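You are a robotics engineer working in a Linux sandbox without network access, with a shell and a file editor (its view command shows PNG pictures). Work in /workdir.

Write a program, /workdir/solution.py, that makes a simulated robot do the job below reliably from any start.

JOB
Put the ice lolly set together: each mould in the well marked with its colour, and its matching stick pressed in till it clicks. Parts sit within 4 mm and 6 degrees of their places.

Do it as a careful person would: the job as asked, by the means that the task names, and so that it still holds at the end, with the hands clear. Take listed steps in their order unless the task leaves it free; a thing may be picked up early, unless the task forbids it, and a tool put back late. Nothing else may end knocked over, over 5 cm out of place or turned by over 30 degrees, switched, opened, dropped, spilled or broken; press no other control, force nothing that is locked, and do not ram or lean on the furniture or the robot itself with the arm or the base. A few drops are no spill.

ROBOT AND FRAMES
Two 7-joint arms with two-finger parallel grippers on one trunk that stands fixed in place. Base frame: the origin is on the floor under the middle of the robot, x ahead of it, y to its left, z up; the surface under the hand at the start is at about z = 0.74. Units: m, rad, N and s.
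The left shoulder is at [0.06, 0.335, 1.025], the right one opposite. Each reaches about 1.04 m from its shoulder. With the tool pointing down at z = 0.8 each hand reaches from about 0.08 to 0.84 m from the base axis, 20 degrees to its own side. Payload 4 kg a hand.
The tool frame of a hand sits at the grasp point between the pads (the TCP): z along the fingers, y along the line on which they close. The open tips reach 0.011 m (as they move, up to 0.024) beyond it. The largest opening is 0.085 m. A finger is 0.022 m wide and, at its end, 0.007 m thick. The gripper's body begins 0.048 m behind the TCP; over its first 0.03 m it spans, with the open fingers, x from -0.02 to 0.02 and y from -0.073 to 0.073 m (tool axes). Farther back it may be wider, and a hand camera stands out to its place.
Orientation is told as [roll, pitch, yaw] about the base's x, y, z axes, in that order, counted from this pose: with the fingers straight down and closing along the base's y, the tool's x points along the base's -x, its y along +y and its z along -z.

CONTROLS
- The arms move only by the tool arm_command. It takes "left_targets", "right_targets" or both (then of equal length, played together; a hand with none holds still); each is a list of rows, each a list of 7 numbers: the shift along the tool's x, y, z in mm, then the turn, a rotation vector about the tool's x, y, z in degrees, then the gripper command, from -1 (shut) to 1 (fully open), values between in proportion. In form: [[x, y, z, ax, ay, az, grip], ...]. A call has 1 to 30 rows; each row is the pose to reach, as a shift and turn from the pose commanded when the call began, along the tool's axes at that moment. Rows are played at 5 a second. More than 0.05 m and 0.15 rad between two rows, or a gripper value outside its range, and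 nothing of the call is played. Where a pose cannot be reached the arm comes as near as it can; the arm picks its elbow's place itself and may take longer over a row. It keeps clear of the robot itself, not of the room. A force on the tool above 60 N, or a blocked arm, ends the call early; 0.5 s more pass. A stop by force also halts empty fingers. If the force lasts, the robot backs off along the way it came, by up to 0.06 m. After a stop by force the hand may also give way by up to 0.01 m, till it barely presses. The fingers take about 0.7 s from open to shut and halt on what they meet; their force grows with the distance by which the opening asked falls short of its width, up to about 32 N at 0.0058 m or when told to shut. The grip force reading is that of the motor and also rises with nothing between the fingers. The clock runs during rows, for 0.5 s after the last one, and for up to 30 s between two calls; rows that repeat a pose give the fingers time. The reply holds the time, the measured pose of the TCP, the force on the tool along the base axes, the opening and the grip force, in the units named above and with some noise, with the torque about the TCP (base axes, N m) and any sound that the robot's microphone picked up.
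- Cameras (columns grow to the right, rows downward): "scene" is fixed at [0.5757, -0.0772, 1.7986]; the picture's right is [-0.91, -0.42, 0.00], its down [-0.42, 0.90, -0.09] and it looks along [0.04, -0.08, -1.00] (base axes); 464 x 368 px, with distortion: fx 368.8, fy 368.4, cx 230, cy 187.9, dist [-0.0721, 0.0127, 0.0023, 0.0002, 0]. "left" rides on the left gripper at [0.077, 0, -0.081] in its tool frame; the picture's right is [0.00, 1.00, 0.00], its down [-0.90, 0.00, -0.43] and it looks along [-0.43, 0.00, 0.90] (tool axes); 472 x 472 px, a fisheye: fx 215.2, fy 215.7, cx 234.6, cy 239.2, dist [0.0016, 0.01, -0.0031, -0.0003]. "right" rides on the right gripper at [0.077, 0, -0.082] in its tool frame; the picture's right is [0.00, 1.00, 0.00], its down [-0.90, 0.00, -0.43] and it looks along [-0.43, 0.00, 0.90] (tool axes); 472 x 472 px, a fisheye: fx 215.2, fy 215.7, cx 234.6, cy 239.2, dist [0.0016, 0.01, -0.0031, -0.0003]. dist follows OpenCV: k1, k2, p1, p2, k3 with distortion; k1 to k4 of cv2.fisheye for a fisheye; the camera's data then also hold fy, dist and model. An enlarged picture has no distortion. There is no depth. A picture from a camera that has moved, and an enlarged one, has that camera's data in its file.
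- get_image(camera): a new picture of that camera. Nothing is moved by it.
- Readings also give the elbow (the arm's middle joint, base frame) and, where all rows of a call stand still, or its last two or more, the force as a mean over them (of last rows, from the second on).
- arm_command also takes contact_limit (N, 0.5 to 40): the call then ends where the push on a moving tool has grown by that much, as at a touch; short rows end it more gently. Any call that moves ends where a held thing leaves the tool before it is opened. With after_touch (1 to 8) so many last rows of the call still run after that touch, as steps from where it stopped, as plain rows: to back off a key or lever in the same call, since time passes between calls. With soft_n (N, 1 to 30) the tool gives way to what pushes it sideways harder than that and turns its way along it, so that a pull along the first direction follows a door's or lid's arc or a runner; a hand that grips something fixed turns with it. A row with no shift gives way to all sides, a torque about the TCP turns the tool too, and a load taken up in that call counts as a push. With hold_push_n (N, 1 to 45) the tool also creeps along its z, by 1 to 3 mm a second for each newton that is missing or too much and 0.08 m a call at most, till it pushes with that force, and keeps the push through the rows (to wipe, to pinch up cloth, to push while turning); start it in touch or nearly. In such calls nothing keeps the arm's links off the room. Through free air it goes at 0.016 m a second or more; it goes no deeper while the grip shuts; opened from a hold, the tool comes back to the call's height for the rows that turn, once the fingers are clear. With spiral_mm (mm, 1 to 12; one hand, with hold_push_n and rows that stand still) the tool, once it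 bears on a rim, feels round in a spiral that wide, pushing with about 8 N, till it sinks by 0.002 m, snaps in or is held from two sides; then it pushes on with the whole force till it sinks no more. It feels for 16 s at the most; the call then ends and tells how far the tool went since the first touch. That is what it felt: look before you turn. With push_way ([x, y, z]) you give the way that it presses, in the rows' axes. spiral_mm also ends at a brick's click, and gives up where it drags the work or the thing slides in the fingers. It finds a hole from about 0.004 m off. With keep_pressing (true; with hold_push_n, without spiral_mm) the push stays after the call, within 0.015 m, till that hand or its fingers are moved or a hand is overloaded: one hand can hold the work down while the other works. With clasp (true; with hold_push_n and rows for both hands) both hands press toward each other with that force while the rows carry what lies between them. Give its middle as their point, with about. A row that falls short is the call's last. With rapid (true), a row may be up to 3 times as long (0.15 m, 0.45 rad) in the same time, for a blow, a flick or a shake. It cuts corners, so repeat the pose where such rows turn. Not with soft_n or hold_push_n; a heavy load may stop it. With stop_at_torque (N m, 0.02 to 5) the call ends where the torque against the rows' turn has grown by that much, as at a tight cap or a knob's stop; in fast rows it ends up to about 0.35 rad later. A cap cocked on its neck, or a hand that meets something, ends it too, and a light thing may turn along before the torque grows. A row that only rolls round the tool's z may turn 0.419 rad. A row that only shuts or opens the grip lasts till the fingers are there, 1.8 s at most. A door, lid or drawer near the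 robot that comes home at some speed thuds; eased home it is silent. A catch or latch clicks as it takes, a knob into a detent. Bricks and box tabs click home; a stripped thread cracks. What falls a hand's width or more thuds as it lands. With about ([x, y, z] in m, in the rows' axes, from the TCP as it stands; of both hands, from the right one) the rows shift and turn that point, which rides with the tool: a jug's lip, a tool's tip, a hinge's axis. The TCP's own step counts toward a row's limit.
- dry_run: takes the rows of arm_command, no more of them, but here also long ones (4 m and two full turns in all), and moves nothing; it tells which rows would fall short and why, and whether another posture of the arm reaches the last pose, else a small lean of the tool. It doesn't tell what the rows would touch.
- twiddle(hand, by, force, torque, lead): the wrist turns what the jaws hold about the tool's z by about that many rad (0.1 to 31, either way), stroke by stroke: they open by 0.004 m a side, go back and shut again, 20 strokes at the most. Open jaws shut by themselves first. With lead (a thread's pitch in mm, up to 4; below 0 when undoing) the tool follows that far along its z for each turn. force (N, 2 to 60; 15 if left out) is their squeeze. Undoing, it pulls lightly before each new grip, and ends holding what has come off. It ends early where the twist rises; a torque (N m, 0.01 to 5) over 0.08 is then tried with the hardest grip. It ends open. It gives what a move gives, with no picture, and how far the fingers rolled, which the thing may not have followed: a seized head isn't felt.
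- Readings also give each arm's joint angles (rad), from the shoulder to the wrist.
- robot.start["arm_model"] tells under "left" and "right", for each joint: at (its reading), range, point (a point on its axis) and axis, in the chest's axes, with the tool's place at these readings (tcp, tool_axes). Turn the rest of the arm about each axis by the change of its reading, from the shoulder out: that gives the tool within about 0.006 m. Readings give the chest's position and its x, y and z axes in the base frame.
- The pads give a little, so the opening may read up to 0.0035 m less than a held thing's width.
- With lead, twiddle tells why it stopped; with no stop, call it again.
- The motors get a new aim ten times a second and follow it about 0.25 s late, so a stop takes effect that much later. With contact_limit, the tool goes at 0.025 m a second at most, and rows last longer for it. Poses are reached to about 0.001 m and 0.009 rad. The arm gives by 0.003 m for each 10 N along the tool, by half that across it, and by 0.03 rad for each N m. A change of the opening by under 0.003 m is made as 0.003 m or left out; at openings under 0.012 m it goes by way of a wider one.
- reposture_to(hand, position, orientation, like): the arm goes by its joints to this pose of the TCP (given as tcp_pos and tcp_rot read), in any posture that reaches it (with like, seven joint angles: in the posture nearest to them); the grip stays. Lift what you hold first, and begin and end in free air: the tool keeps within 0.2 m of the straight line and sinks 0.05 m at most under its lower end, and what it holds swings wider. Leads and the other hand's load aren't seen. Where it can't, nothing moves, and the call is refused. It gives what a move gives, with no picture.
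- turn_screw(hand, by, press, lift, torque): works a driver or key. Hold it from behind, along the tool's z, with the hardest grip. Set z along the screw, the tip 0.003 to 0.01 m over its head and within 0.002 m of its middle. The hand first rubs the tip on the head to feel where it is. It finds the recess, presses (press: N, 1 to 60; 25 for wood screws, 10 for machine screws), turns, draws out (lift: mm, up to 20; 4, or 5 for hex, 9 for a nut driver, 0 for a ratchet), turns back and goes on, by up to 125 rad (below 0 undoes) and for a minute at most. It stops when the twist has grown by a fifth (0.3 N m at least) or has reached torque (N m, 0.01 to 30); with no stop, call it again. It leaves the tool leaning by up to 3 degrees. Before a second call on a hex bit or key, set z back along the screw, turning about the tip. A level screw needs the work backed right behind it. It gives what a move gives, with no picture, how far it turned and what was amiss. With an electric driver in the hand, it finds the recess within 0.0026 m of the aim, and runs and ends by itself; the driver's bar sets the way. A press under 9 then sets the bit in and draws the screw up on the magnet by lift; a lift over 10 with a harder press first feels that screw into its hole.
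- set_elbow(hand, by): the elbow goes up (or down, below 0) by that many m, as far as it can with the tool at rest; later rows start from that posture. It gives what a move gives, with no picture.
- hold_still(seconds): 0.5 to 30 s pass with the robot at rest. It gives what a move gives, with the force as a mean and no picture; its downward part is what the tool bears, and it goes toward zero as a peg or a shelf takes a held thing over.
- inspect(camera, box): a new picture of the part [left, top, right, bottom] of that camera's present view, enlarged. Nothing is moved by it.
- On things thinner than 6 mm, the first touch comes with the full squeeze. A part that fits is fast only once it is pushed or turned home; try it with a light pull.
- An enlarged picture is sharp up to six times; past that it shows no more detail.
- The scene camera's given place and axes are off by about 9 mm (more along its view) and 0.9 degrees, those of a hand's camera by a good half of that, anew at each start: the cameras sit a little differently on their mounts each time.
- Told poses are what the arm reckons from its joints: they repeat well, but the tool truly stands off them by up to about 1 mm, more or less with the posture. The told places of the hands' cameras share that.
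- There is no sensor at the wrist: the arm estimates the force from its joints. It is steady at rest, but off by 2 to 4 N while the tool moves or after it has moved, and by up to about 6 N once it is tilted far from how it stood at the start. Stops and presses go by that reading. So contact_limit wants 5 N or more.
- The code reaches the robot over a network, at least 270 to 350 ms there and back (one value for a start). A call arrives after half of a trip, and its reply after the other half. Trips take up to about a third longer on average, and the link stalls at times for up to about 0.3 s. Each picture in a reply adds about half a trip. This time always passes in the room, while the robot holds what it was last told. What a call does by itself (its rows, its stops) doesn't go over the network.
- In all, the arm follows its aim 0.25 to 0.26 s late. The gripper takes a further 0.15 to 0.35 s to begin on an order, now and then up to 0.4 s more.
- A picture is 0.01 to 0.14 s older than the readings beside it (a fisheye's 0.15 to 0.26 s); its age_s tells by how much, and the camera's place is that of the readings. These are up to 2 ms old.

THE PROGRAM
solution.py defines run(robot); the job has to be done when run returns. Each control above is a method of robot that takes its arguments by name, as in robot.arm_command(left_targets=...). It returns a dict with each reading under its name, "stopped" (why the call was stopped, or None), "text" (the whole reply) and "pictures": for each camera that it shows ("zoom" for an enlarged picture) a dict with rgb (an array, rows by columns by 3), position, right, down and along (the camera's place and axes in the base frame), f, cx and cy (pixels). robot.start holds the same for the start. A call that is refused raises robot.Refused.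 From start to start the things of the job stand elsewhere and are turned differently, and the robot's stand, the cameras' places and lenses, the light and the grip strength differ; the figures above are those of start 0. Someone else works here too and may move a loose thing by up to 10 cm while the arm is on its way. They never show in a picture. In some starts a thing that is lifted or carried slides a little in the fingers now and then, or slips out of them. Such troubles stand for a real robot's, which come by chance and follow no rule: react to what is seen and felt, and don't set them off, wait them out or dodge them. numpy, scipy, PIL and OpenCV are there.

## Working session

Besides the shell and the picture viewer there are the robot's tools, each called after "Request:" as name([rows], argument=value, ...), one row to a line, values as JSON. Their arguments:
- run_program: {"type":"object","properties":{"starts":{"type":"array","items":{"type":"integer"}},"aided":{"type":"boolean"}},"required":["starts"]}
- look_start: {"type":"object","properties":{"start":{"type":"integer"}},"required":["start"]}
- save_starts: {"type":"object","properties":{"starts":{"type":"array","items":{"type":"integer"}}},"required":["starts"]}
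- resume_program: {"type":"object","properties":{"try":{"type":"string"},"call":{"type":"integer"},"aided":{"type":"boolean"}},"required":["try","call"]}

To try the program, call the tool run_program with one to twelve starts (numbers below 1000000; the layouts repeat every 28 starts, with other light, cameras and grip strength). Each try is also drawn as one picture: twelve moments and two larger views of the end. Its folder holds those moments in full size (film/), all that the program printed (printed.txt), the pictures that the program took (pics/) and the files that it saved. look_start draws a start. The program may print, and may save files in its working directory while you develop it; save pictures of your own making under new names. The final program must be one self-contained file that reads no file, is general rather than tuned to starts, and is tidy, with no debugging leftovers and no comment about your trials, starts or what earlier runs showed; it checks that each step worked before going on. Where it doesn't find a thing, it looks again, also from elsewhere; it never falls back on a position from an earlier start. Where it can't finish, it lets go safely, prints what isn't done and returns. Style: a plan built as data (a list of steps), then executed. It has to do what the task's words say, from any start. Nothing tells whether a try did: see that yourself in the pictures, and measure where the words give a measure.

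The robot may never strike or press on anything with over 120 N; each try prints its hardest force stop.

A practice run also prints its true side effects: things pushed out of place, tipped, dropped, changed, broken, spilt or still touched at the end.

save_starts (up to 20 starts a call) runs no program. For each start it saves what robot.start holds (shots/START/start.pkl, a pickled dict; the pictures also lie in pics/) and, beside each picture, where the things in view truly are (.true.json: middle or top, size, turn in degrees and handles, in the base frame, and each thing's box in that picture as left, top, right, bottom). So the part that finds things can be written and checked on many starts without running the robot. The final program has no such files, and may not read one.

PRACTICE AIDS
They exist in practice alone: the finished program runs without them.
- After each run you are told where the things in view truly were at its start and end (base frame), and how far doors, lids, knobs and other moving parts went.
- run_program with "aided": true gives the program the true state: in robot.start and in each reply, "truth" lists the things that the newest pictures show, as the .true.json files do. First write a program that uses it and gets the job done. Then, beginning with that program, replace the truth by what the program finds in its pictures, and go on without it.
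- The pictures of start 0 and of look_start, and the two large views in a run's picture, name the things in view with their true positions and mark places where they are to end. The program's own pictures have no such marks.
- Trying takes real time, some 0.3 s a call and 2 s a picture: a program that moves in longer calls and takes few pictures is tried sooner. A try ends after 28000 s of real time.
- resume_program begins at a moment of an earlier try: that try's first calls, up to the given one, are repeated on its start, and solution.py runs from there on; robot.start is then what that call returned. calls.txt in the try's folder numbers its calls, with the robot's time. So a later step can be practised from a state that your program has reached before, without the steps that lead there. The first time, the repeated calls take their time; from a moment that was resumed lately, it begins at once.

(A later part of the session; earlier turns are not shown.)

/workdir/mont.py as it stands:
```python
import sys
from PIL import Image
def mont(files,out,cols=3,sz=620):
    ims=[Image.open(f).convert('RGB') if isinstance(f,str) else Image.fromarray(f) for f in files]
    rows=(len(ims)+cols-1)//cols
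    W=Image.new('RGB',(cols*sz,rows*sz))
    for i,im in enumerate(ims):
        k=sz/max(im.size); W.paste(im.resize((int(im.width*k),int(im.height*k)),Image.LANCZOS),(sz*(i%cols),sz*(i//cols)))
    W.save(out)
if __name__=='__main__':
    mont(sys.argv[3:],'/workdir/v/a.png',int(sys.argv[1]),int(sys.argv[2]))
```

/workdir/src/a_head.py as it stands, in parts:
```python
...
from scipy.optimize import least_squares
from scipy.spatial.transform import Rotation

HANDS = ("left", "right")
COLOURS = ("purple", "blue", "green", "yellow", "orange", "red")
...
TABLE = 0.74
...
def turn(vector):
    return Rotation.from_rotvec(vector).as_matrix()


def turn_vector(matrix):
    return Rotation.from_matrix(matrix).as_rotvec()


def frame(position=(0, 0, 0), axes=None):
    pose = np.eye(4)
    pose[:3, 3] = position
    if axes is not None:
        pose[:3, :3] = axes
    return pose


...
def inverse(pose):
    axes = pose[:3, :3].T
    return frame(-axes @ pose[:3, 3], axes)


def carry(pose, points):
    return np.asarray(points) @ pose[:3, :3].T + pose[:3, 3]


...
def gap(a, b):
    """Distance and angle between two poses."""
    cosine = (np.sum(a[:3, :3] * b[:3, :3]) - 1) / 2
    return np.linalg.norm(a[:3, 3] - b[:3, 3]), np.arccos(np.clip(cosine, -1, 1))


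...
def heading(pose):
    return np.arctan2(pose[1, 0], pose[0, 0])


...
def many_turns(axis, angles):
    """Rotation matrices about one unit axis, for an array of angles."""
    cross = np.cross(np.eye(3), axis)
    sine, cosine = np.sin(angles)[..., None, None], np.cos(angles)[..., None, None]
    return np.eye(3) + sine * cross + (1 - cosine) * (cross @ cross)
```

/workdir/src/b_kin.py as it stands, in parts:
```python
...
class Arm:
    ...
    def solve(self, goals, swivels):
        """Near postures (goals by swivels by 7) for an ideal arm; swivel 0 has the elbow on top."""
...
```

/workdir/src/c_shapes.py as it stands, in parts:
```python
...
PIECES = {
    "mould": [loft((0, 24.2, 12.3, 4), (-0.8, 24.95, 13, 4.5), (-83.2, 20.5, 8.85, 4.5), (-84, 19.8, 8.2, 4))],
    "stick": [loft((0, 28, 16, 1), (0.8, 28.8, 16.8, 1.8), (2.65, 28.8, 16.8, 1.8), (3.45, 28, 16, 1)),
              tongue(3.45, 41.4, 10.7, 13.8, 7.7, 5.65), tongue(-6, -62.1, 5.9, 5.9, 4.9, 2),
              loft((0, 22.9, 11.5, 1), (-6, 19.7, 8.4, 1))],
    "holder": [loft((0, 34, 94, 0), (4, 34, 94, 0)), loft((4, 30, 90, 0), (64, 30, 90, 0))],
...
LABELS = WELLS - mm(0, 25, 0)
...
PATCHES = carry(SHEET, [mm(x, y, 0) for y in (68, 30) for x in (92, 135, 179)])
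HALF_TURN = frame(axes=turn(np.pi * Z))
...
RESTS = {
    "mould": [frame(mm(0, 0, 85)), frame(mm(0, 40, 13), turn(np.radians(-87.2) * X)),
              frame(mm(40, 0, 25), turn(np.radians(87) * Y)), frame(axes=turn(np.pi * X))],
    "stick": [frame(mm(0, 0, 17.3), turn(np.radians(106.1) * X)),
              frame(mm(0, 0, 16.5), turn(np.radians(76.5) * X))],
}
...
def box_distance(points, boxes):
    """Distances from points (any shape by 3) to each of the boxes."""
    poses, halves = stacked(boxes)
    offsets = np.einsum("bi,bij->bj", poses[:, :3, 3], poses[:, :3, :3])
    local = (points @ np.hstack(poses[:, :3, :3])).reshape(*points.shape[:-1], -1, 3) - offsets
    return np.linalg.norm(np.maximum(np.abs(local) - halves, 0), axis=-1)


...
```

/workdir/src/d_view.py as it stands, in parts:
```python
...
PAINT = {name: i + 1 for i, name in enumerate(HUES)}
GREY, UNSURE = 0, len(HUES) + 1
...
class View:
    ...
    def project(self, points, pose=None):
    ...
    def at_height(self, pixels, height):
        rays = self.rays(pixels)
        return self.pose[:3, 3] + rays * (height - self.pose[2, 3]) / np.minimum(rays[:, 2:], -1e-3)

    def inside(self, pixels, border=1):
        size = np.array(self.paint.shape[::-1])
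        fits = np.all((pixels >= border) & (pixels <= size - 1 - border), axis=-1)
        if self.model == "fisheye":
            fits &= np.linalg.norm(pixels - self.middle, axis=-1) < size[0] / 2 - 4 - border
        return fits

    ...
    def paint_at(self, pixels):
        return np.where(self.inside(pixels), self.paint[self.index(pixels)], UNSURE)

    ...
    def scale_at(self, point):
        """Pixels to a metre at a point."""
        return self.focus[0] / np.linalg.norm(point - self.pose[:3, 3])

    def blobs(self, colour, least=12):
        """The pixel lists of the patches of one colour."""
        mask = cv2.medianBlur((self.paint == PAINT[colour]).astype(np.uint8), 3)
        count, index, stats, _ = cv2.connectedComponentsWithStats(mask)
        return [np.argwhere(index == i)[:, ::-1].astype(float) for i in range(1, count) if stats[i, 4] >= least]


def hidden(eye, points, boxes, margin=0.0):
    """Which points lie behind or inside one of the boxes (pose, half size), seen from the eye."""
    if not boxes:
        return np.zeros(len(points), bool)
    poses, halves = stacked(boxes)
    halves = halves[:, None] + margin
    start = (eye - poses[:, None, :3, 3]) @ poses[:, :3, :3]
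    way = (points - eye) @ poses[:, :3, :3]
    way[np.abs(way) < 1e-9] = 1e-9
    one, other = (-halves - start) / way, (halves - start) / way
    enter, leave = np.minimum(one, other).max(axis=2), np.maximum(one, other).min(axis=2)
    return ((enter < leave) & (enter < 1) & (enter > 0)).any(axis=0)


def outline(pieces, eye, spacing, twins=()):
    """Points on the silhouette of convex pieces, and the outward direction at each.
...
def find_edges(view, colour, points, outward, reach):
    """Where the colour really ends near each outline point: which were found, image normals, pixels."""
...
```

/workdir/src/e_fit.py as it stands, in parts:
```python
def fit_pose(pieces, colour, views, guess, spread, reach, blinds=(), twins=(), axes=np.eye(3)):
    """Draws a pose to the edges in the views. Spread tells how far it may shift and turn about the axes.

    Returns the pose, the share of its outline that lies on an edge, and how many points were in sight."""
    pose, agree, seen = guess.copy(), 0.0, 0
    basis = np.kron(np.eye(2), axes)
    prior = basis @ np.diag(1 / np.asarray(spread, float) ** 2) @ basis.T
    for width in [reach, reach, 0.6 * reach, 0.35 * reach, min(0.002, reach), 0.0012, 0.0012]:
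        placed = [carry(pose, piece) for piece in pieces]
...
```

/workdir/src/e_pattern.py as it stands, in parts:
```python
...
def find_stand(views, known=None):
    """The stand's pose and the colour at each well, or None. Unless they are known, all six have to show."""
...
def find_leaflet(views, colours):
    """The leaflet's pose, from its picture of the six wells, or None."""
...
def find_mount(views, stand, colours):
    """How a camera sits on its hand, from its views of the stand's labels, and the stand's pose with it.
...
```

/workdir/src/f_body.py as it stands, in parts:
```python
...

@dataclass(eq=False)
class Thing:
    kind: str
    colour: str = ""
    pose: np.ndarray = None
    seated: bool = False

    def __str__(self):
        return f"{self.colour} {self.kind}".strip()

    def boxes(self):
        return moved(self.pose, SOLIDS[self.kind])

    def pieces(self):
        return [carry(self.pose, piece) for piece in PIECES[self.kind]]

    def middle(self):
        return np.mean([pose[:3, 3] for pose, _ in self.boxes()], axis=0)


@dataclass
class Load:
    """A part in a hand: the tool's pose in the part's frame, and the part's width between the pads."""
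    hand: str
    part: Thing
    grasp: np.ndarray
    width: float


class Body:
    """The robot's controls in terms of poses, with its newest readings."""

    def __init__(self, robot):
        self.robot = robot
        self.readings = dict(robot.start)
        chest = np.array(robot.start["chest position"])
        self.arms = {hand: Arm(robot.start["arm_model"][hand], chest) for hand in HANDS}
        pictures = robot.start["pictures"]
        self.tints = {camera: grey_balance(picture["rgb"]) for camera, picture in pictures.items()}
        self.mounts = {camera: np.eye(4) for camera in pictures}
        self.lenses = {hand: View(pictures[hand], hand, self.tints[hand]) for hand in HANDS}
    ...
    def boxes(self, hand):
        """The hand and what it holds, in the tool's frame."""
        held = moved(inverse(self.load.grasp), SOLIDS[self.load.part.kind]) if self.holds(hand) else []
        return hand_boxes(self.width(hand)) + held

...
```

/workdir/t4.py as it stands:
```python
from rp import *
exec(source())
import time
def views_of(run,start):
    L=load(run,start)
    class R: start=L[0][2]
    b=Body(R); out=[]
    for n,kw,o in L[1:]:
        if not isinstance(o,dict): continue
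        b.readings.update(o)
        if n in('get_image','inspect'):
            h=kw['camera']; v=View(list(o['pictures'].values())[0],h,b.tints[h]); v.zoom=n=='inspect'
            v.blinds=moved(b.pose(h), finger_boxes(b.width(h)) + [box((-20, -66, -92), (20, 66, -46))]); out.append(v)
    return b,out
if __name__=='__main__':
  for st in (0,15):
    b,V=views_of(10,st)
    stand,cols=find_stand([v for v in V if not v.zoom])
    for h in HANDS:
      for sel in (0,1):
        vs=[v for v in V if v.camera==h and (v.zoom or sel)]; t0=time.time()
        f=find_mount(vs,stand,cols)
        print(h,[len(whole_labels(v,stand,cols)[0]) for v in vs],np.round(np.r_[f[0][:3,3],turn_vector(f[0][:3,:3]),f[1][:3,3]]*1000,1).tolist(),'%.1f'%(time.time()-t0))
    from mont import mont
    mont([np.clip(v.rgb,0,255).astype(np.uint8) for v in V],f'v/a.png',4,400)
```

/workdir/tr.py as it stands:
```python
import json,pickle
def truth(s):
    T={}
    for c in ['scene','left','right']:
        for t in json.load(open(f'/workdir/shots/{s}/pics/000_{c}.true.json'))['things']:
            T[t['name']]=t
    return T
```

View /workdir/v/a.png

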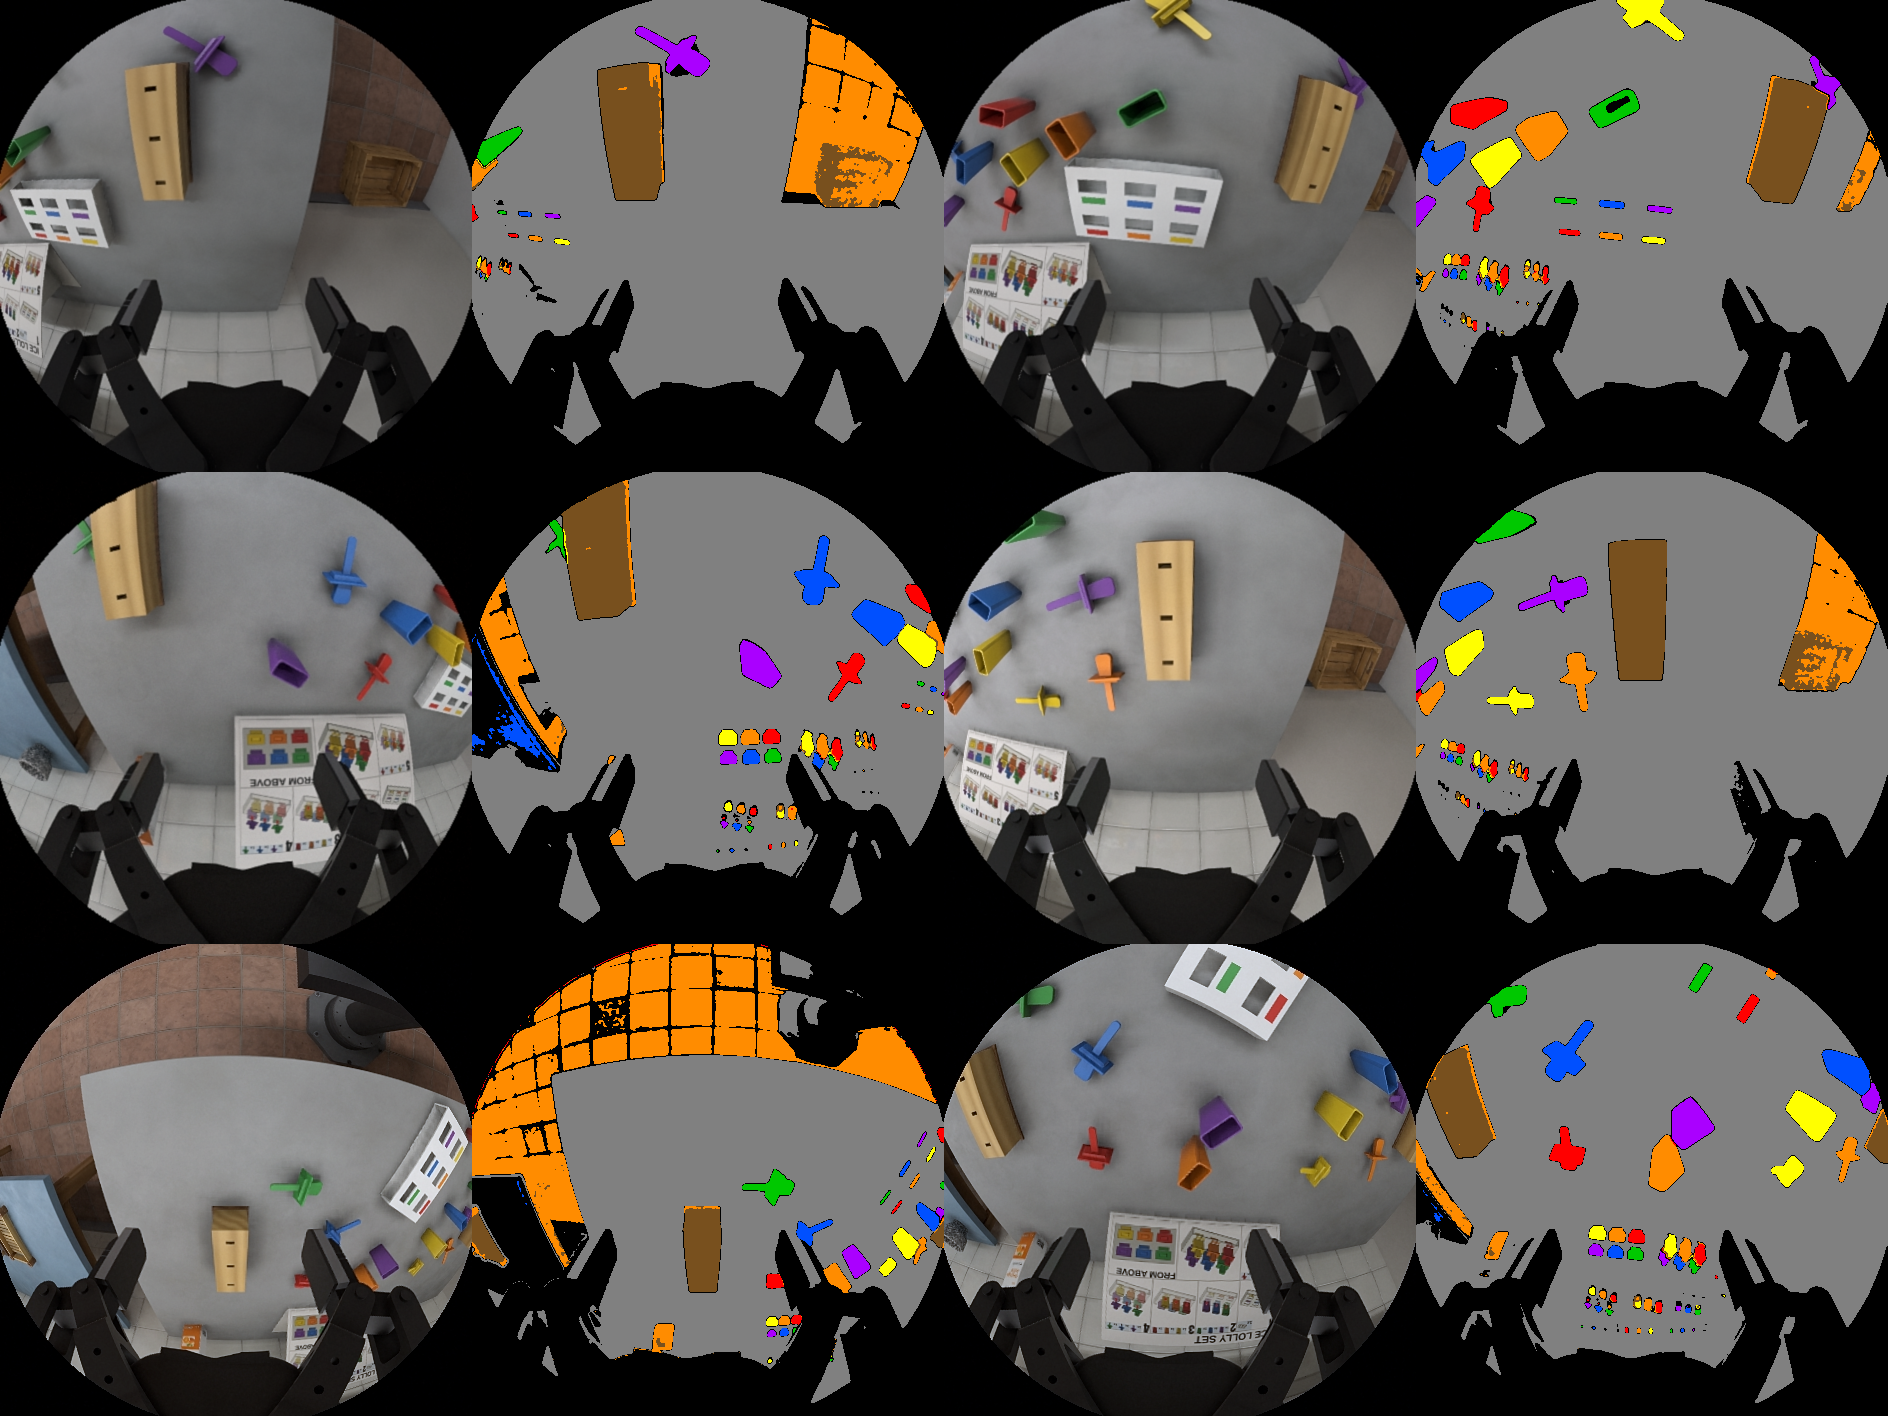

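```bash
cd /workdir && python3 - <<'E'
p='/workdir/src/e_fit.py'
s=open(p).read()
s=s[:s.index('def fit_pose')]
s+='''@dataclass
class Fit:
    """A pose, the share of its outline that lies on edges in the views, and the length in sight."""
    pose: np.ndarray
    agree: float
    seen: float

    def holds(self, agree=0.6, seen=0.06):
        return self.agree >= agree and self.seen >= seen


def fit_pose(shapes, views, guess, spread, reach, others=(), axes=np.eye(3)):
    """Draws the pose of shapes (colour: convex pieces) to the edges in the views.

    Spread tells how far it may shift along and turn about the axes; other things may be in the way."""
    pose, basis = guess.copy(), np.kron(np.eye(2), axes)
    prior = basis @ np.diag(1 / np.asarray(spread, float) ** 2) @ basis.T
    blinds = [solid for thing in others for solid in thing.boxes()]
    twins = {colour: [piece for thing in others if thing.colour == colour for piece in thing.pieces()]
             for colour in shapes}
    for width in [reach, reach, 0.6 * reach, 0.35 * reach, min(0.002, reach), 0.0012, 0.0012]:
        normal, pull, good, seen, length = np.zeros((6, 6)), np.zeros(6), 0, 0, 0.0
        for view, (colour, pieces) in itertools.product(views, shapes.items()):
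            eye, scale = view.pose[:3, 3], view.scale_at(pose[:3, 3])
            spacing, pixels = max(0.002, 2 / scale), max(width * scale, 2.0)
            points, outward = outline([carry(pose, piece) for piece in pieces], eye, spacing, twins[colour])
            clear = view.inside(view.project(points), 5) & ~hidden(eye, points, [*view.blinds, *blinds])
            points, outward = points[clear], outward[clear]
            if len(points) == 0:
                continue
            found, normals, edges = find_edges(view, colour, points, outward, pixels)
            here = view.project(points)
            miss = np.sum(normals * (here - edges), axis=1)
            slope = np.stack([np.sum(normals * (view.project(points + 1e-5 * a) - here), axis=1)
                              for a in (X, Y, Z)], axis=1) / 1e-5
            jacobian = np.c_[slope, np.cross(points - pose[:3, 3], slope)]
            weight = found / (1 + (miss / (0.4 * pixels)) ** 2) / (0.8 + 0.0003 * scale) ** 2
            normal += jacobian.T @ (jacobian * weight[:, None])
            pull += jacobian.T @ (weight * miss)
            matched = found & (np.abs(miss) < max(1.2, 0.001 * scale))
            covered = ~np.isin(view.paint_at(here - 2 * normals), (GREY, UNSURE, PAINT[colour]))
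            good, seen = good + matched.sum(), seen + np.sum(matched | ~covered)
            length += spacing * np.sum(matched | ~covered)
        away = np.r_[pose[:3, 3] - guess[:3, 3], turn_vector(pose[:3, :3] @ guess[:3, :3].T)]
        step = -np.linalg.solve(normal + prior + 1e-3 * np.diag(np.diag(normal)), pull + prior @ away)
        pose = frame(pose[:3, 3] + step[:3], turn(step[3:]) @ pose[:3, :3])
    return Fit(pose, good / max(seen, 1), length)


'''
open(p,'w').write(s)

p='/workdir/src/d_view.py'
s=open(p).read()
s=s[:s.index('    def blobs(')]+'''    def blobs(self, colour, least=12, without=()):
        """The pixel lists of the patches of one colour, but for what some convex pieces account for."""
        mask = cv2.medianBlur((self.paint == PAINT[colour]).astype(np.uint8), 3)
        for piece in without:
            corners = cv2.convexHull(np.rint(np.clip(self.project(piece), -2000, 2000)).astype(np.int32))
            cv2.fillConvexPoly(mask, corners, 0)
            cv2.polylines(mask, [corners], True, 0, int(3 + 0.002 * self.scale_at(piece[0])))
        count, index, stats, _ = cv2.connectedComponentsWithStats(mask)
        return [np.argwhere(index == i)[:, ::-1].astype(float) for i in range(1, count) if stats[i, 4] >= least]


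'''+s[s.index('def hidden('):]
open(p,'w').write(s)
E
cat > src/e_search.py <<'E'
# ---------------------------------------------------------------- finding parts and holders

COMPASS = np.array([[np.cos(angle), np.sin(angle)] for angle in np.arange(16) * np.pi / 8])
PATCH_AREAS = {"mould": (2e-4, 7e-3), "stick": (2e-4, 7e-3), "holder": (3e-3, 3e-2)}
LOOSE = (0.02, 0.02, 0.02, 0.4, 0.4, 0.4)
LYING = (0.015, 0.015, 0.0015, 0.04, 0.04, 0.25)
FLAT = (0.02, 0.02, 0.001, 0.002, 0.002, 0.2)


def orientations(kind):
    """The ways in which a thing of this kind may be turned, its usual ones more closely spaced."""
    yaws = many_turns(Z, np.arange(36) * np.pi / 18)
    if kind == "holder":
        return yaws[:18]
    steps = np.arange(160) + 0.5
    tilts = many_turns(Z, 2.39996 * steps) @ many_turns(X, np.arccos(1 - steps / 80))
    any_way = (tilts[:, None] @ many_turns(Z, np.arange(8) * np.pi / 8)).reshape(-1, 3, 3)
    return np.concatenate([*(yaws @ rest[:3, :3] for rest in RESTS[kind]), any_way])


def twin_gap(a, b):
    """Distance and angle between two poses of a thing that looks the same after half a turn."""
    return min(gap(a, b), gap(a, b @ HALF_TURN), key=lambda both: both[1])


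def over_table(point):
    return 0.2 < point[0] < 1.0 and -0.98 < point[1] < 0.68 and TABLE - 0.008 < point[2] < TABLE + 0.17


def patches(views, kind, colour, others):
    """The colour patches (view, pixels, sight line) that may be such a thing and are none of the others."""
    known = [piece for thing in others if thing.colour == colour for piece in thing.pieces()]
    result = []
    for view in views:
        for blob in view.blobs(colour, without=known):
            middle = (blob.min(axis=0) + blob.max(axis=0)) / 2
            point = view.at_height(middle, TABLE + 0.035)[0]
            least, most = PATCH_AREAS[kind]
            if over_table(point) and least < len(blob) / view.scale_at(point) ** 2 < most:
                result.append((view, blob, view.rays(middle)[0]))
    return result


def meetings(found):
    """Points where the sight lines of patches from several views meet, each with its patches, best first."""
    eyes, rays = np.array([view.pose[:3, 3] for view, _, _ in found]), np.array([ray for _, _, ray in found])
    across = np.eye(3) - rays[:, :, None] * rays[:, None]
    result = []
    for pair in map(list, itertools.combinations(range(len(found)), 2)):
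        if abs(rays[pair[0]] @ rays[pair[1]]) > 0.99 or np.linalg.norm(eyes[pair[0]] - eyes[pair[1]]) < 0.03:
            continue
        point = np.linalg.solve(across[pair].sum(axis=0), np.einsum("nij,nj->i", across[pair], eyes[pair]))
        misses = np.linalg.norm(np.einsum("nij,nj->ni", across, point - eyes), axis=1)
        if over_table(point) and misses[pair].max() < 0.016:
            members = np.flatnonzero(misses < 0.022)
            result.append((np.sum(0.03 - misses[members]), point, [found[i] for i in members]))
    distinct = []
    for _, point, members in sorted(result, key=lambda entry: -entry[0]):
        if all(np.linalg.norm(point - other) > 0.035 for other, _ in distinct):
            distinct.append((point, sorted(members, key=lambda patch: -len(patch[1]))[:4]))
    return distinct


def likely_poses(kind, point, members, count=4):
    """The poses near a point whose extents match those of the patches best, each with its mean miss."""
    corners = np.concatenate(PIECES[kind])
    middle = (corners.min(axis=0) + corners.max(axis=0)) / 2
    turns = orientations(kind)
    placed = (corners[ConvexHull(corners).vertices] - middle) @ turns.transpose(0, 2, 1) + point
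    slopes, misses = [], []
    for view, blob, _ in members:
        scale = view.scale_at(point)
        slopes.append(COMPASS @ (view.project(point + 1e-3 * np.eye(3)) - view.project(point)).T / 1e-3 / scale)
        misses.append(((blob @ COMPASS.T).max(axis=0) - (view.project(placed) @ COMPASS.T).max(axis=1)) / scale)
    slopes, misses = np.vstack(slopes), np.hstack(misses)
    weights = np.ones_like(misses)
    for _ in range(4):
        normal = np.einsum("hm,mi,mj->hij", weights, slopes, slopes) + 1e-3 * np.eye(3)
        shifts = np.linalg.solve(normal, ((weights * misses) @ slopes)[..., None])[..., 0]
        left = np.abs(misses - shifts @ slopes.T)
        weights = 1 / (1 + (left / 0.003) ** 2)
    sunk = np.maximum(0, TABLE - 0.004 - placed[..., 2].min(axis=1) - shifts[:, 2])
    costs = np.minimum(left, 0.008).mean(axis=1) + 0.2 * sunk
    chosen = []
    for i in np.argsort(costs)[:80]:
        pose = frame(point + shifts[i] - turns[i] @ middle, turns[i])
        if len(chosen) < count and all(twin_gap(pose, other)[1] > 0.4 for _, other in chosen):
            chosen.append((costs[i], pose))
    return chosen


def search(kinds, colour, views, others):
    """The best match (kind, fit) for a thing of one colour that is none of the others, or None."""
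    pictured = [solid for thing in others if thing.kind == "leaflet" for solid in thing.boxes()]
    labels = [carry(thing.pose, LABELS) for thing in others if thing.kind == "stand"]
    found = patches(views, kinds[0], colour, others)
    best = None
    for point, members in meetings(found)[:6] if found else ():
        if pictured and box_distance(point, pictured).min() == 0:
            continue
        if labels and np.linalg.norm(labels[0] - point, axis=1).min() < 0.008:
            continue
        guesses = [(cost, kind, pose) for kind in kinds for cost, pose in likely_poses(kind, point, members)]
        for cost, kind, pose in sorted(guesses, key=lambda guess: guess[0]):
            if cost > 0.006:
                break
            if kind == "holder":
                pose[2, 3] = TABLE
            fit = fit_pose({colour: PIECES[kind]}, [view for view, _, _ in members], pose,
                           FLAT if kind == "holder" else LOOSE, 0.008, others)
            above = min(carry(fit.pose, piece)[:, 2].min() for piece in PIECES[kind]) > TABLE - 0.005
            if above and fit.holds(0.45 if kind == "holder" else 0.62, 0.2) and (best is None or fit.agree > best[1].agree):
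                best = kind, fit
                if fit.agree > 0.9:
                    return best
    return best


E
sed -i 's/^from scipy.spatial.transform import Rotation/from scipy.spatial import ConvexHull\nfrom scipy.spatial.transform import Rotation/' src/a_head.py
cat > t7.py <<'E'
from t4 import *
from tr import truth
from mont import mont
def tcentre(t): return carry(t.pose,{'mould':[0,0,-.0425],'stick':[0,0,-.010],'holder':[0,0,.032],'stand':[0,0,.02],'leaflet':[0,0,0]}[t.kind])
def draw(v,things,k=2):
    im=cv2.resize(np.clip(v.rgb,0,255).astype(np.uint8),None,fx=k,fy=k,interpolation=cv2.INTER_CUBIC)
    for t in things:
        if t.pose is None: continue
        if t.kind in PIECES: P=outline(t.pieces(),v.pose[:3,3],0.002)[0]
        else: P=outline([carry(p,h*np.array(list(itertools.product((1,-1),repeat=3)))) for p,h in t.boxes()],v.pose[:3,3],0.004)[0]
        for u in v.project(P):
            if np.all(np.abs(u)<2000): cv2.circle(im,tuple(np.rint((u+.5)*k-.5).astype(int)),0 if k<3 else 1,(0,255,255),-1)
    return im
if __name__=='__main__':
  ims=[]
  for st in (0,15):
    b,V=views_of(10,st); W=[v for v in V if not v.zoom]; T=truth(st)
    stand,cols=find_stand(W)
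    for h in HANDS:
        m,stand=find_mount([v for v in V if v.camera==h],stand,cols)
        for v in V:
            if v.camera==h: v.pose=v.told@m
    things=[Thing('stand','',stand)]; t0=time.time()
    lf=find_leaflet(W,cols); print('leaflet',None if lf is None else (lf[:3,3],np.degrees(heading(lf))))
    if lf is not None: things.append(Thing('leaflet','',lf))
    for c,kinds in [('wood',['holder']),('wood',['holder'])]+[(c,['mould','stick']) for c in COLOURS]:
        kinds=list(kinds)
        while kinds:
            f=search(kinds,c,W,things)
            if f is None: print('missing',c,kinds); break
            kinds.remove(f[0]); t=Thing(f[0],c,f[1].pose); things.append(t)
            tt=T.get(f'{c} lolly {t.kind}',T['stick holder'])
            print(t,'%.2f %.2f'%(f[1].agree,f[1].seen),((tcentre(t)-tt['centre'])*1000).round(1),'yaw %.0f %.0f tilt %.0f'%(np.degrees(heading(t.pose)),tt['yaw'],np.degrees(np.arccos(t.pose[2,2]))),'%.2f'%t.pose[2,1])
    print('%.1f s'%(time.time()-t0))
    ims+=[draw(W[i],things) for i in (2,5)]
  mont(ims,'v/a.png',2,944)
E
python3 t7.py
```

```text
leaflet (array([ 1.0118, -0.1952,  0.74  ]), np.float64(-94.86504067866426))
wood holder 0.99 1.40 [   0.7 -880.2   -0.4] yaw 90 -90 tilt 0 0.00
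wood holder 0.98 1.58 [ 0.8 -0.2 -0.7] yaw 90 -90 tilt 0 0.00
purple mould 1.00 0.90 [ 2.2 -0.4 -0. ] yaw -51 -49 tilt 1 -0.00
purple stick 0.96 0.44 [ 1.5  0.9 -0.5] yaw -174 -173 tilt 107 0.96
blue mould 1.00 0.65 [ 1.9 -0.5  1. ] yaw 44 44 tilt 2 -0.00
blue stick 0.89 0.98 [ 0.8 -0.1  0.7] yaw 44 45 tilt 107 0.96
green mould 0.95 0.59 [ 0.2 -1.  -0.1] yaw -76 -79 tilt 1 -0.01
green stick 0.91 0.82 [ 0.1 -0.9  0.1] yaw 170 170 tilt 105 0.97
yellow mould 1.00 0.89 [ 2.1 -0.7  0.7] yaw -17 162 tilt 1 0.01
yellow stick 0.94 1.10 [0.7 0.2 0.6] yaw 163 164 tilt 107 0.96
orange stick 0.94 1.20 [ 1.1 -0.3  0.4] yaw -88 -88 tilt 105 0.96
orange mould 1.00 0.84 [ 1.6 -0.2 -0.1] yaw -36 145 tilt 0 0.00
red stick 0.94 0.99 [ 1.1 -1.1 -0. ] yaw 77 77 tilt 107 0.96
red mould 0.98 0.60 [ 1.9 -0.   0.8] yaw 58 57 tilt 1 -0.01
2.9 s
leaflet (array([ 0.9102, -0.3783,  0.74  ]), np.float64(-91.91626254857375))
wood holder 0.90 1.46 [ 0.3 -0.9 -0.4] yaw 87 -93 tilt 0 -0.00
wood holder 0.74 1.23 [ -84.  -949.5   -1.8] yaw 89 -93 tilt 0 0.00
purple mould 0.96 0.93 [-0.4 -0.1 -0.1] yaw -119 62 tilt 1 0.02
purple stick 0.92 0.87 [ 0.8 -1.  -0.6] yaw 143 143 tilt 106 0.96
blue mould 0.91 0.78 [-0.1  0.2  1.4] yaw -34 144 tilt 2 0.01
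blue stick 0.94 0.97 [-0.8  0.7  0.9] yaw 95 95 tilt 107 0.96
green mould 0.97 0.75 [0.1 0.7 0.6] yaw 115 -65 tilt 0 -0.00
missing green ['stick']
yellow mould 0.92 0.68 [0.  0.6 1.9] yaw 19 21 tilt 1 -0.01
yellow stick 0.91 1.07 [ 0.5 -0.2  0.2] yaw -47 -46 tilt 105 0.96
orange mould 0.95 0.77 [-0.4 -0.1  2.7] yaw -156 -157 tilt 1 0.00
orange stick 0.92 0.79 [-0.1 -0.4  0.9] yaw -178 -178 tilt 106 0.96
red mould 0.91 0.73 [-0.  -0.3  1.6] yaw 64 -116 tilt 1 -0.03
red stick 0.87 1.19 [-0.5  0.3  0.8] yaw -124 -124 tilt 105 0.97
4.3 s
```

View /workdir/v/a.png

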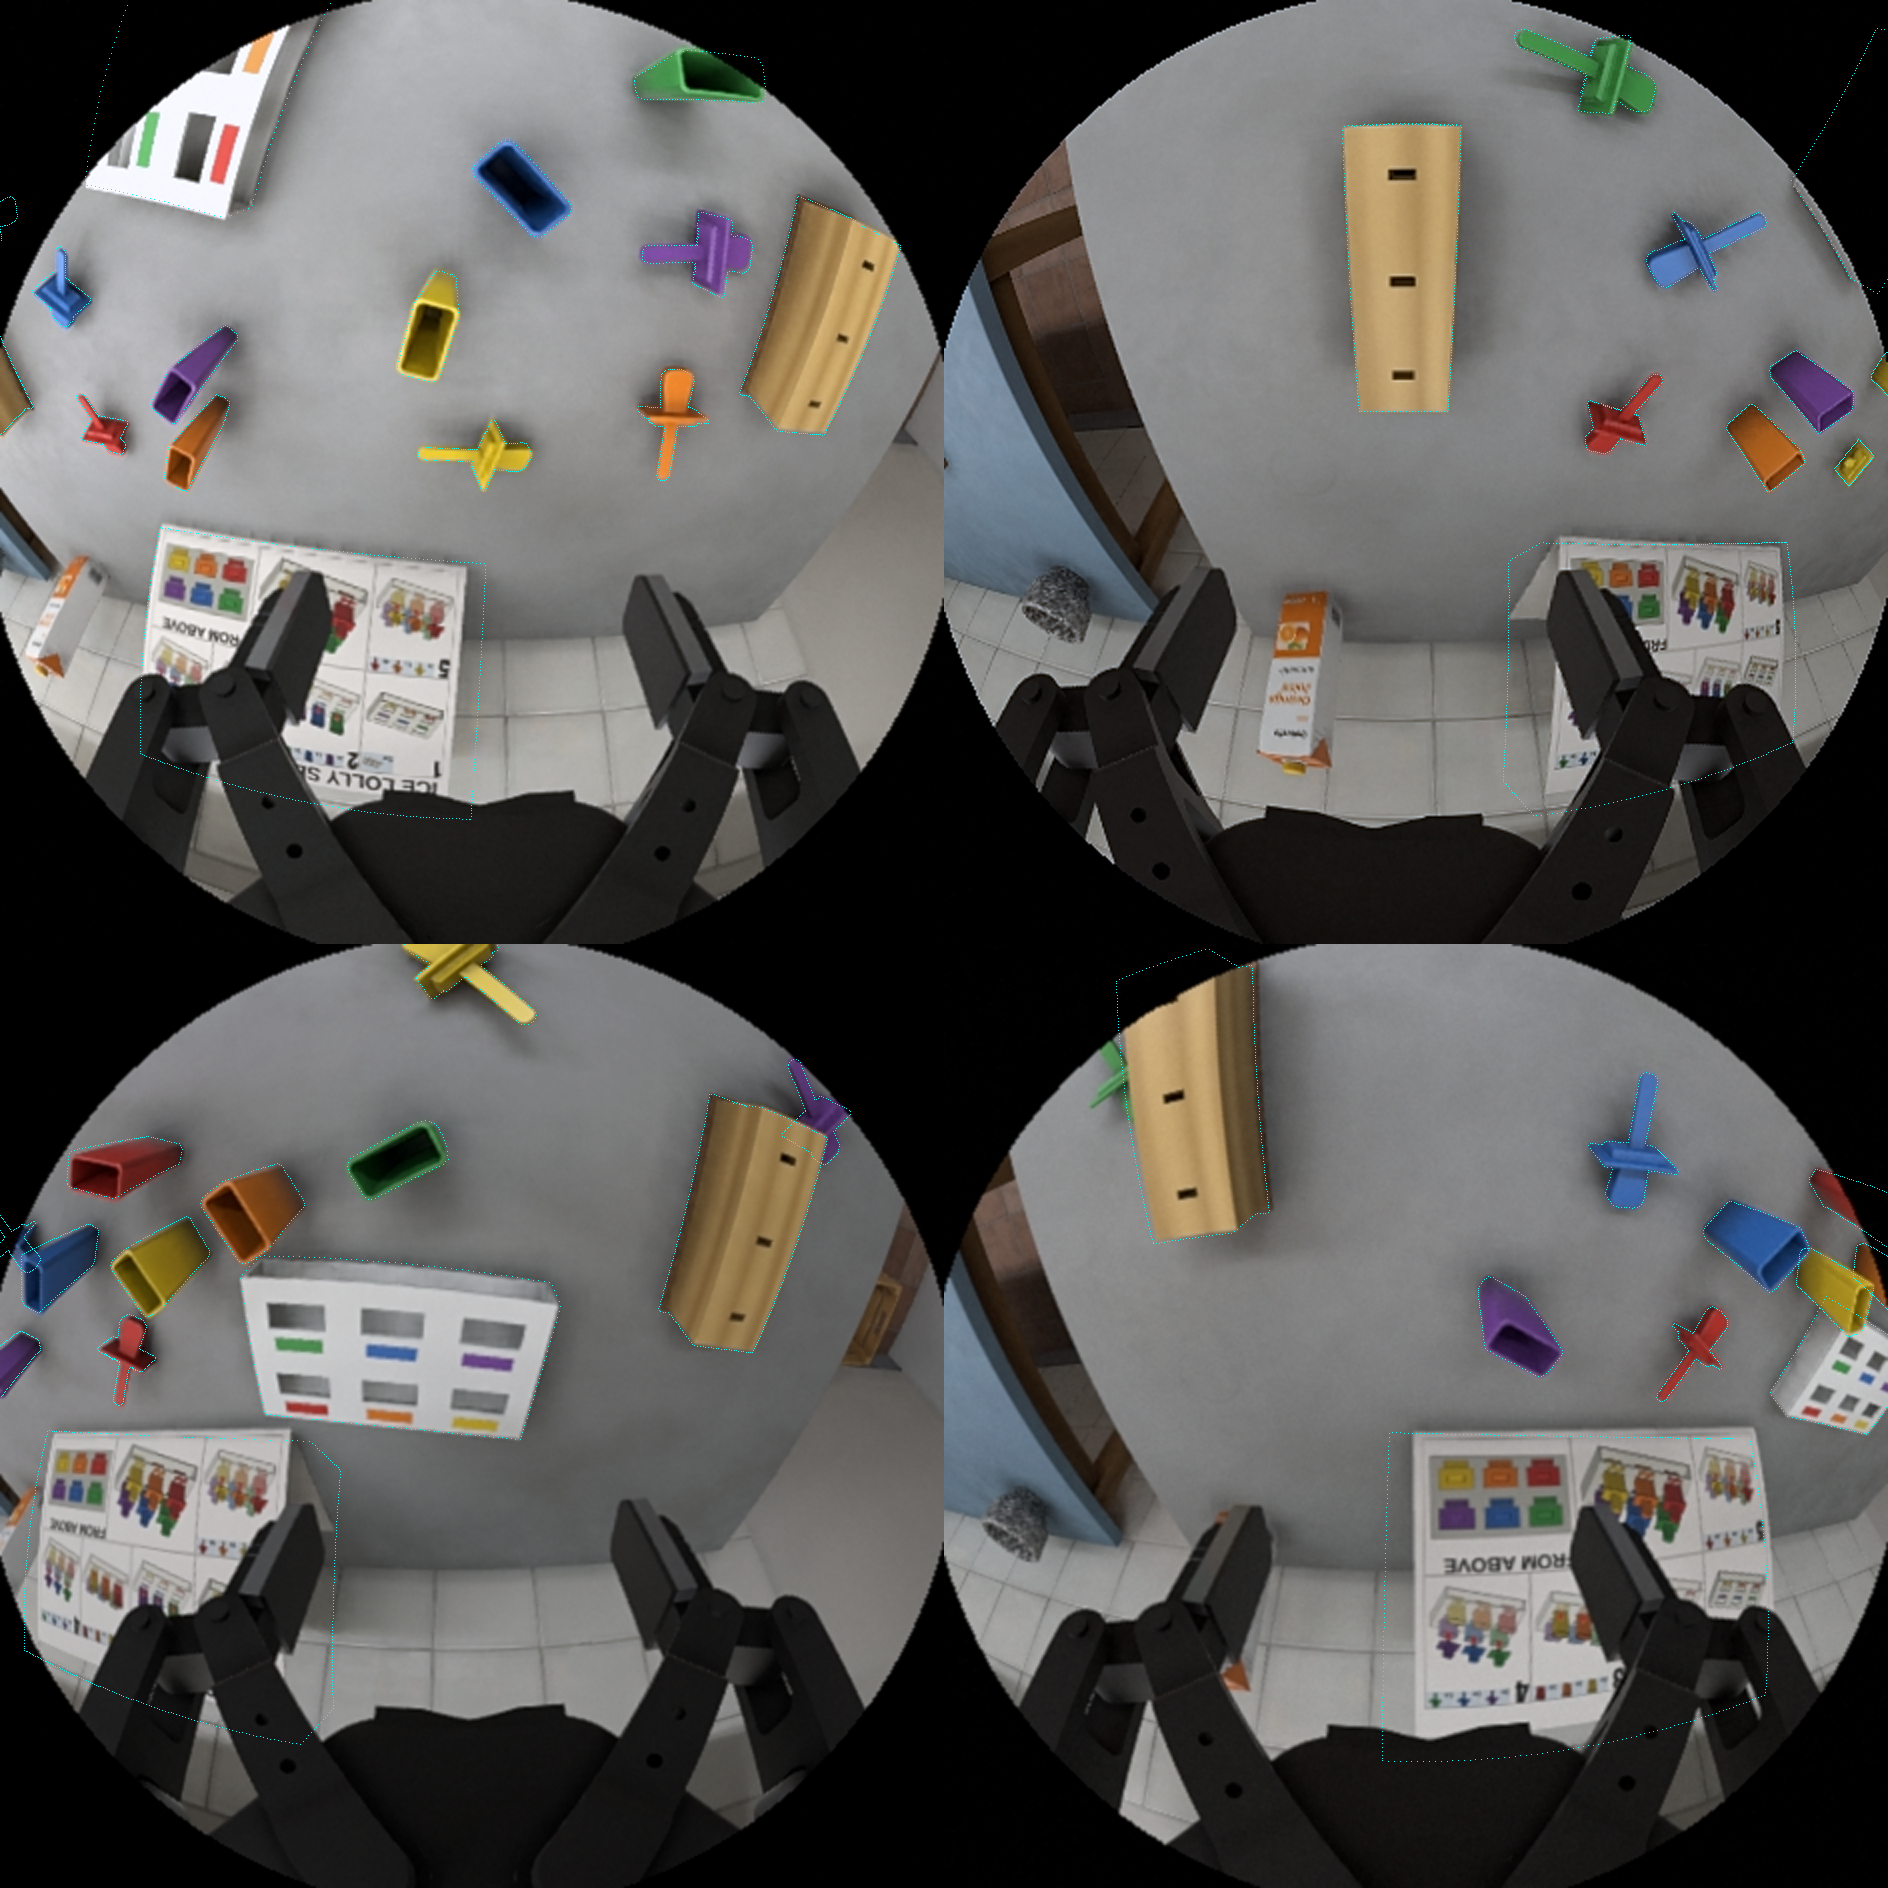

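```bash
cd /workdir && cat > t8.py <<'E'
from t7 import *
for st in (0,15):
    b,V=views_of(10,st); W=[v for v in V if not v.zoom]; T=truth(st)
    stand,cols=find_stand(W)
    for h in HANDS:
        m,stand=find_mount([v for v in V if v.camera==h],stand,cols)
        for v in V:
            if v.camera==h: v.pose=v.told@m
    lf=find_leaflet(W,cols); print({k:(t['centre'],t['size'],t['yaw']) for k,t in T.items() if 'leaf' in k or 'instr' in k or 'sheet' in k})
    P=[]
    for p,c in zip(carry(lf,PATCHES),cols):
        A=np.zeros((3,3)); r=np.zeros(3); n=0
        for v in W:
            for bl in v.blobs(c,30):
                d=v.rays(bl.mean(0))[0]; M=np.eye(3)-np.outer(d,d)
                if np.linalg.norm(M@(p-v.pose[:3,3]))<0.012: A+=M; r+=M@v.pose[:3,3]; n+=1
        if n>1: x=np.linalg.solve(A,r); print(c,n,x,carry(inverse(lf),x)*1000)
    v=W[5 if st==15 else 6]
    if st==15:
        for u in [(1413-944,1432-944),(1753-944,1428-944)]: print(carry(inverse(lf),v.at_height(np.array(u)/2,0.74))*1000)
    else:
        v=W[2]
        for u in [(160,526),(468,565)]: print(carry(inverse(lf),v.at_height(np.array(u)/2,0.74))*1000)
print(PATCHES*1000)
E
python3 t8.py; python3 -c "
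from tr import truth
for s in range(28):
    T=truth(s); print(s,[(k,t['centre'],t['size'],t['yaw']) for k,t in T.items() if 'lolly m' not in k and 'lolly st' not in k and 'holder' not in k and 'juice' not in k])
" | head -30
```

```text
{}
green 3 [ 1.0183 -0.286   0.8135] [89.963  14.1517 73.5352]
blue 3 [ 1.0141 -0.3301  0.8127] [134.2892  13.6734  72.6741]
purple 2 [ 1.0053 -0.3738  0.8137] [178.5168   8.6647  73.7204]
red 4 [ 1.0034 -0.2829  0.7779] [88.098  -0.9221 37.8637]
orange 3 [ 0.9942 -0.3271  0.7792] [132.9493  -6.4157  39.1955]
yellow 2 [ 0.9813 -0.3696  0.7828] [176.3855 -15.6776  42.7805]
[[224.9598 -22.0909   0.    ]]
[[-209.3743  -13.3181    0.    ]]
{}
green 3 [ 0.925  -0.4593  0.8122] [80.4065 17.5016 72.1856]
blue 3 [ 0.9255 -0.502   0.813 ] [123.0874  19.4055  72.986 ]
purple 2 [ 0.9273 -0.5477  0.8119] [168.713   22.7921  71.9339]
red 3 [ 0.9046 -0.4579  0.7794] [79.7609 -2.9507 39.3955]
orange 4 [ 0.908  -0.5026  0.7783] [124.2766   1.9685  38.3324]
yellow 3 [ 0.9026 -0.5405  0.7812] [162.3798  -2.1824  41.189 ]
[[205.1508 -20.0714   0.    ]]
[[-223.8417  -36.9674    0.    ]]
[[ 92.      31.9241  60.0404]
 [135.      31.9241  60.0404]
 [179.      31.9241  60.0404]
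 [ 92.      14.0841  26.4884]
 [135.      14.0841  26.4884]
 [179.      14.0841  26.4884]]
0 []
1 []
2 []
3 []
4 []
5 []
6 []
7 []
8 []
9 []
10 []
11 []
12 []
13 []
14 []
15 []
16 []
17 []
18 []
19 [('leaflet', [0.907, -0.083, 0.873], [0.42, 0.193, 0.265], -93.0)]
20 []
21 []
22 []
23 []
24 []
25 []
26 []
27 []
```

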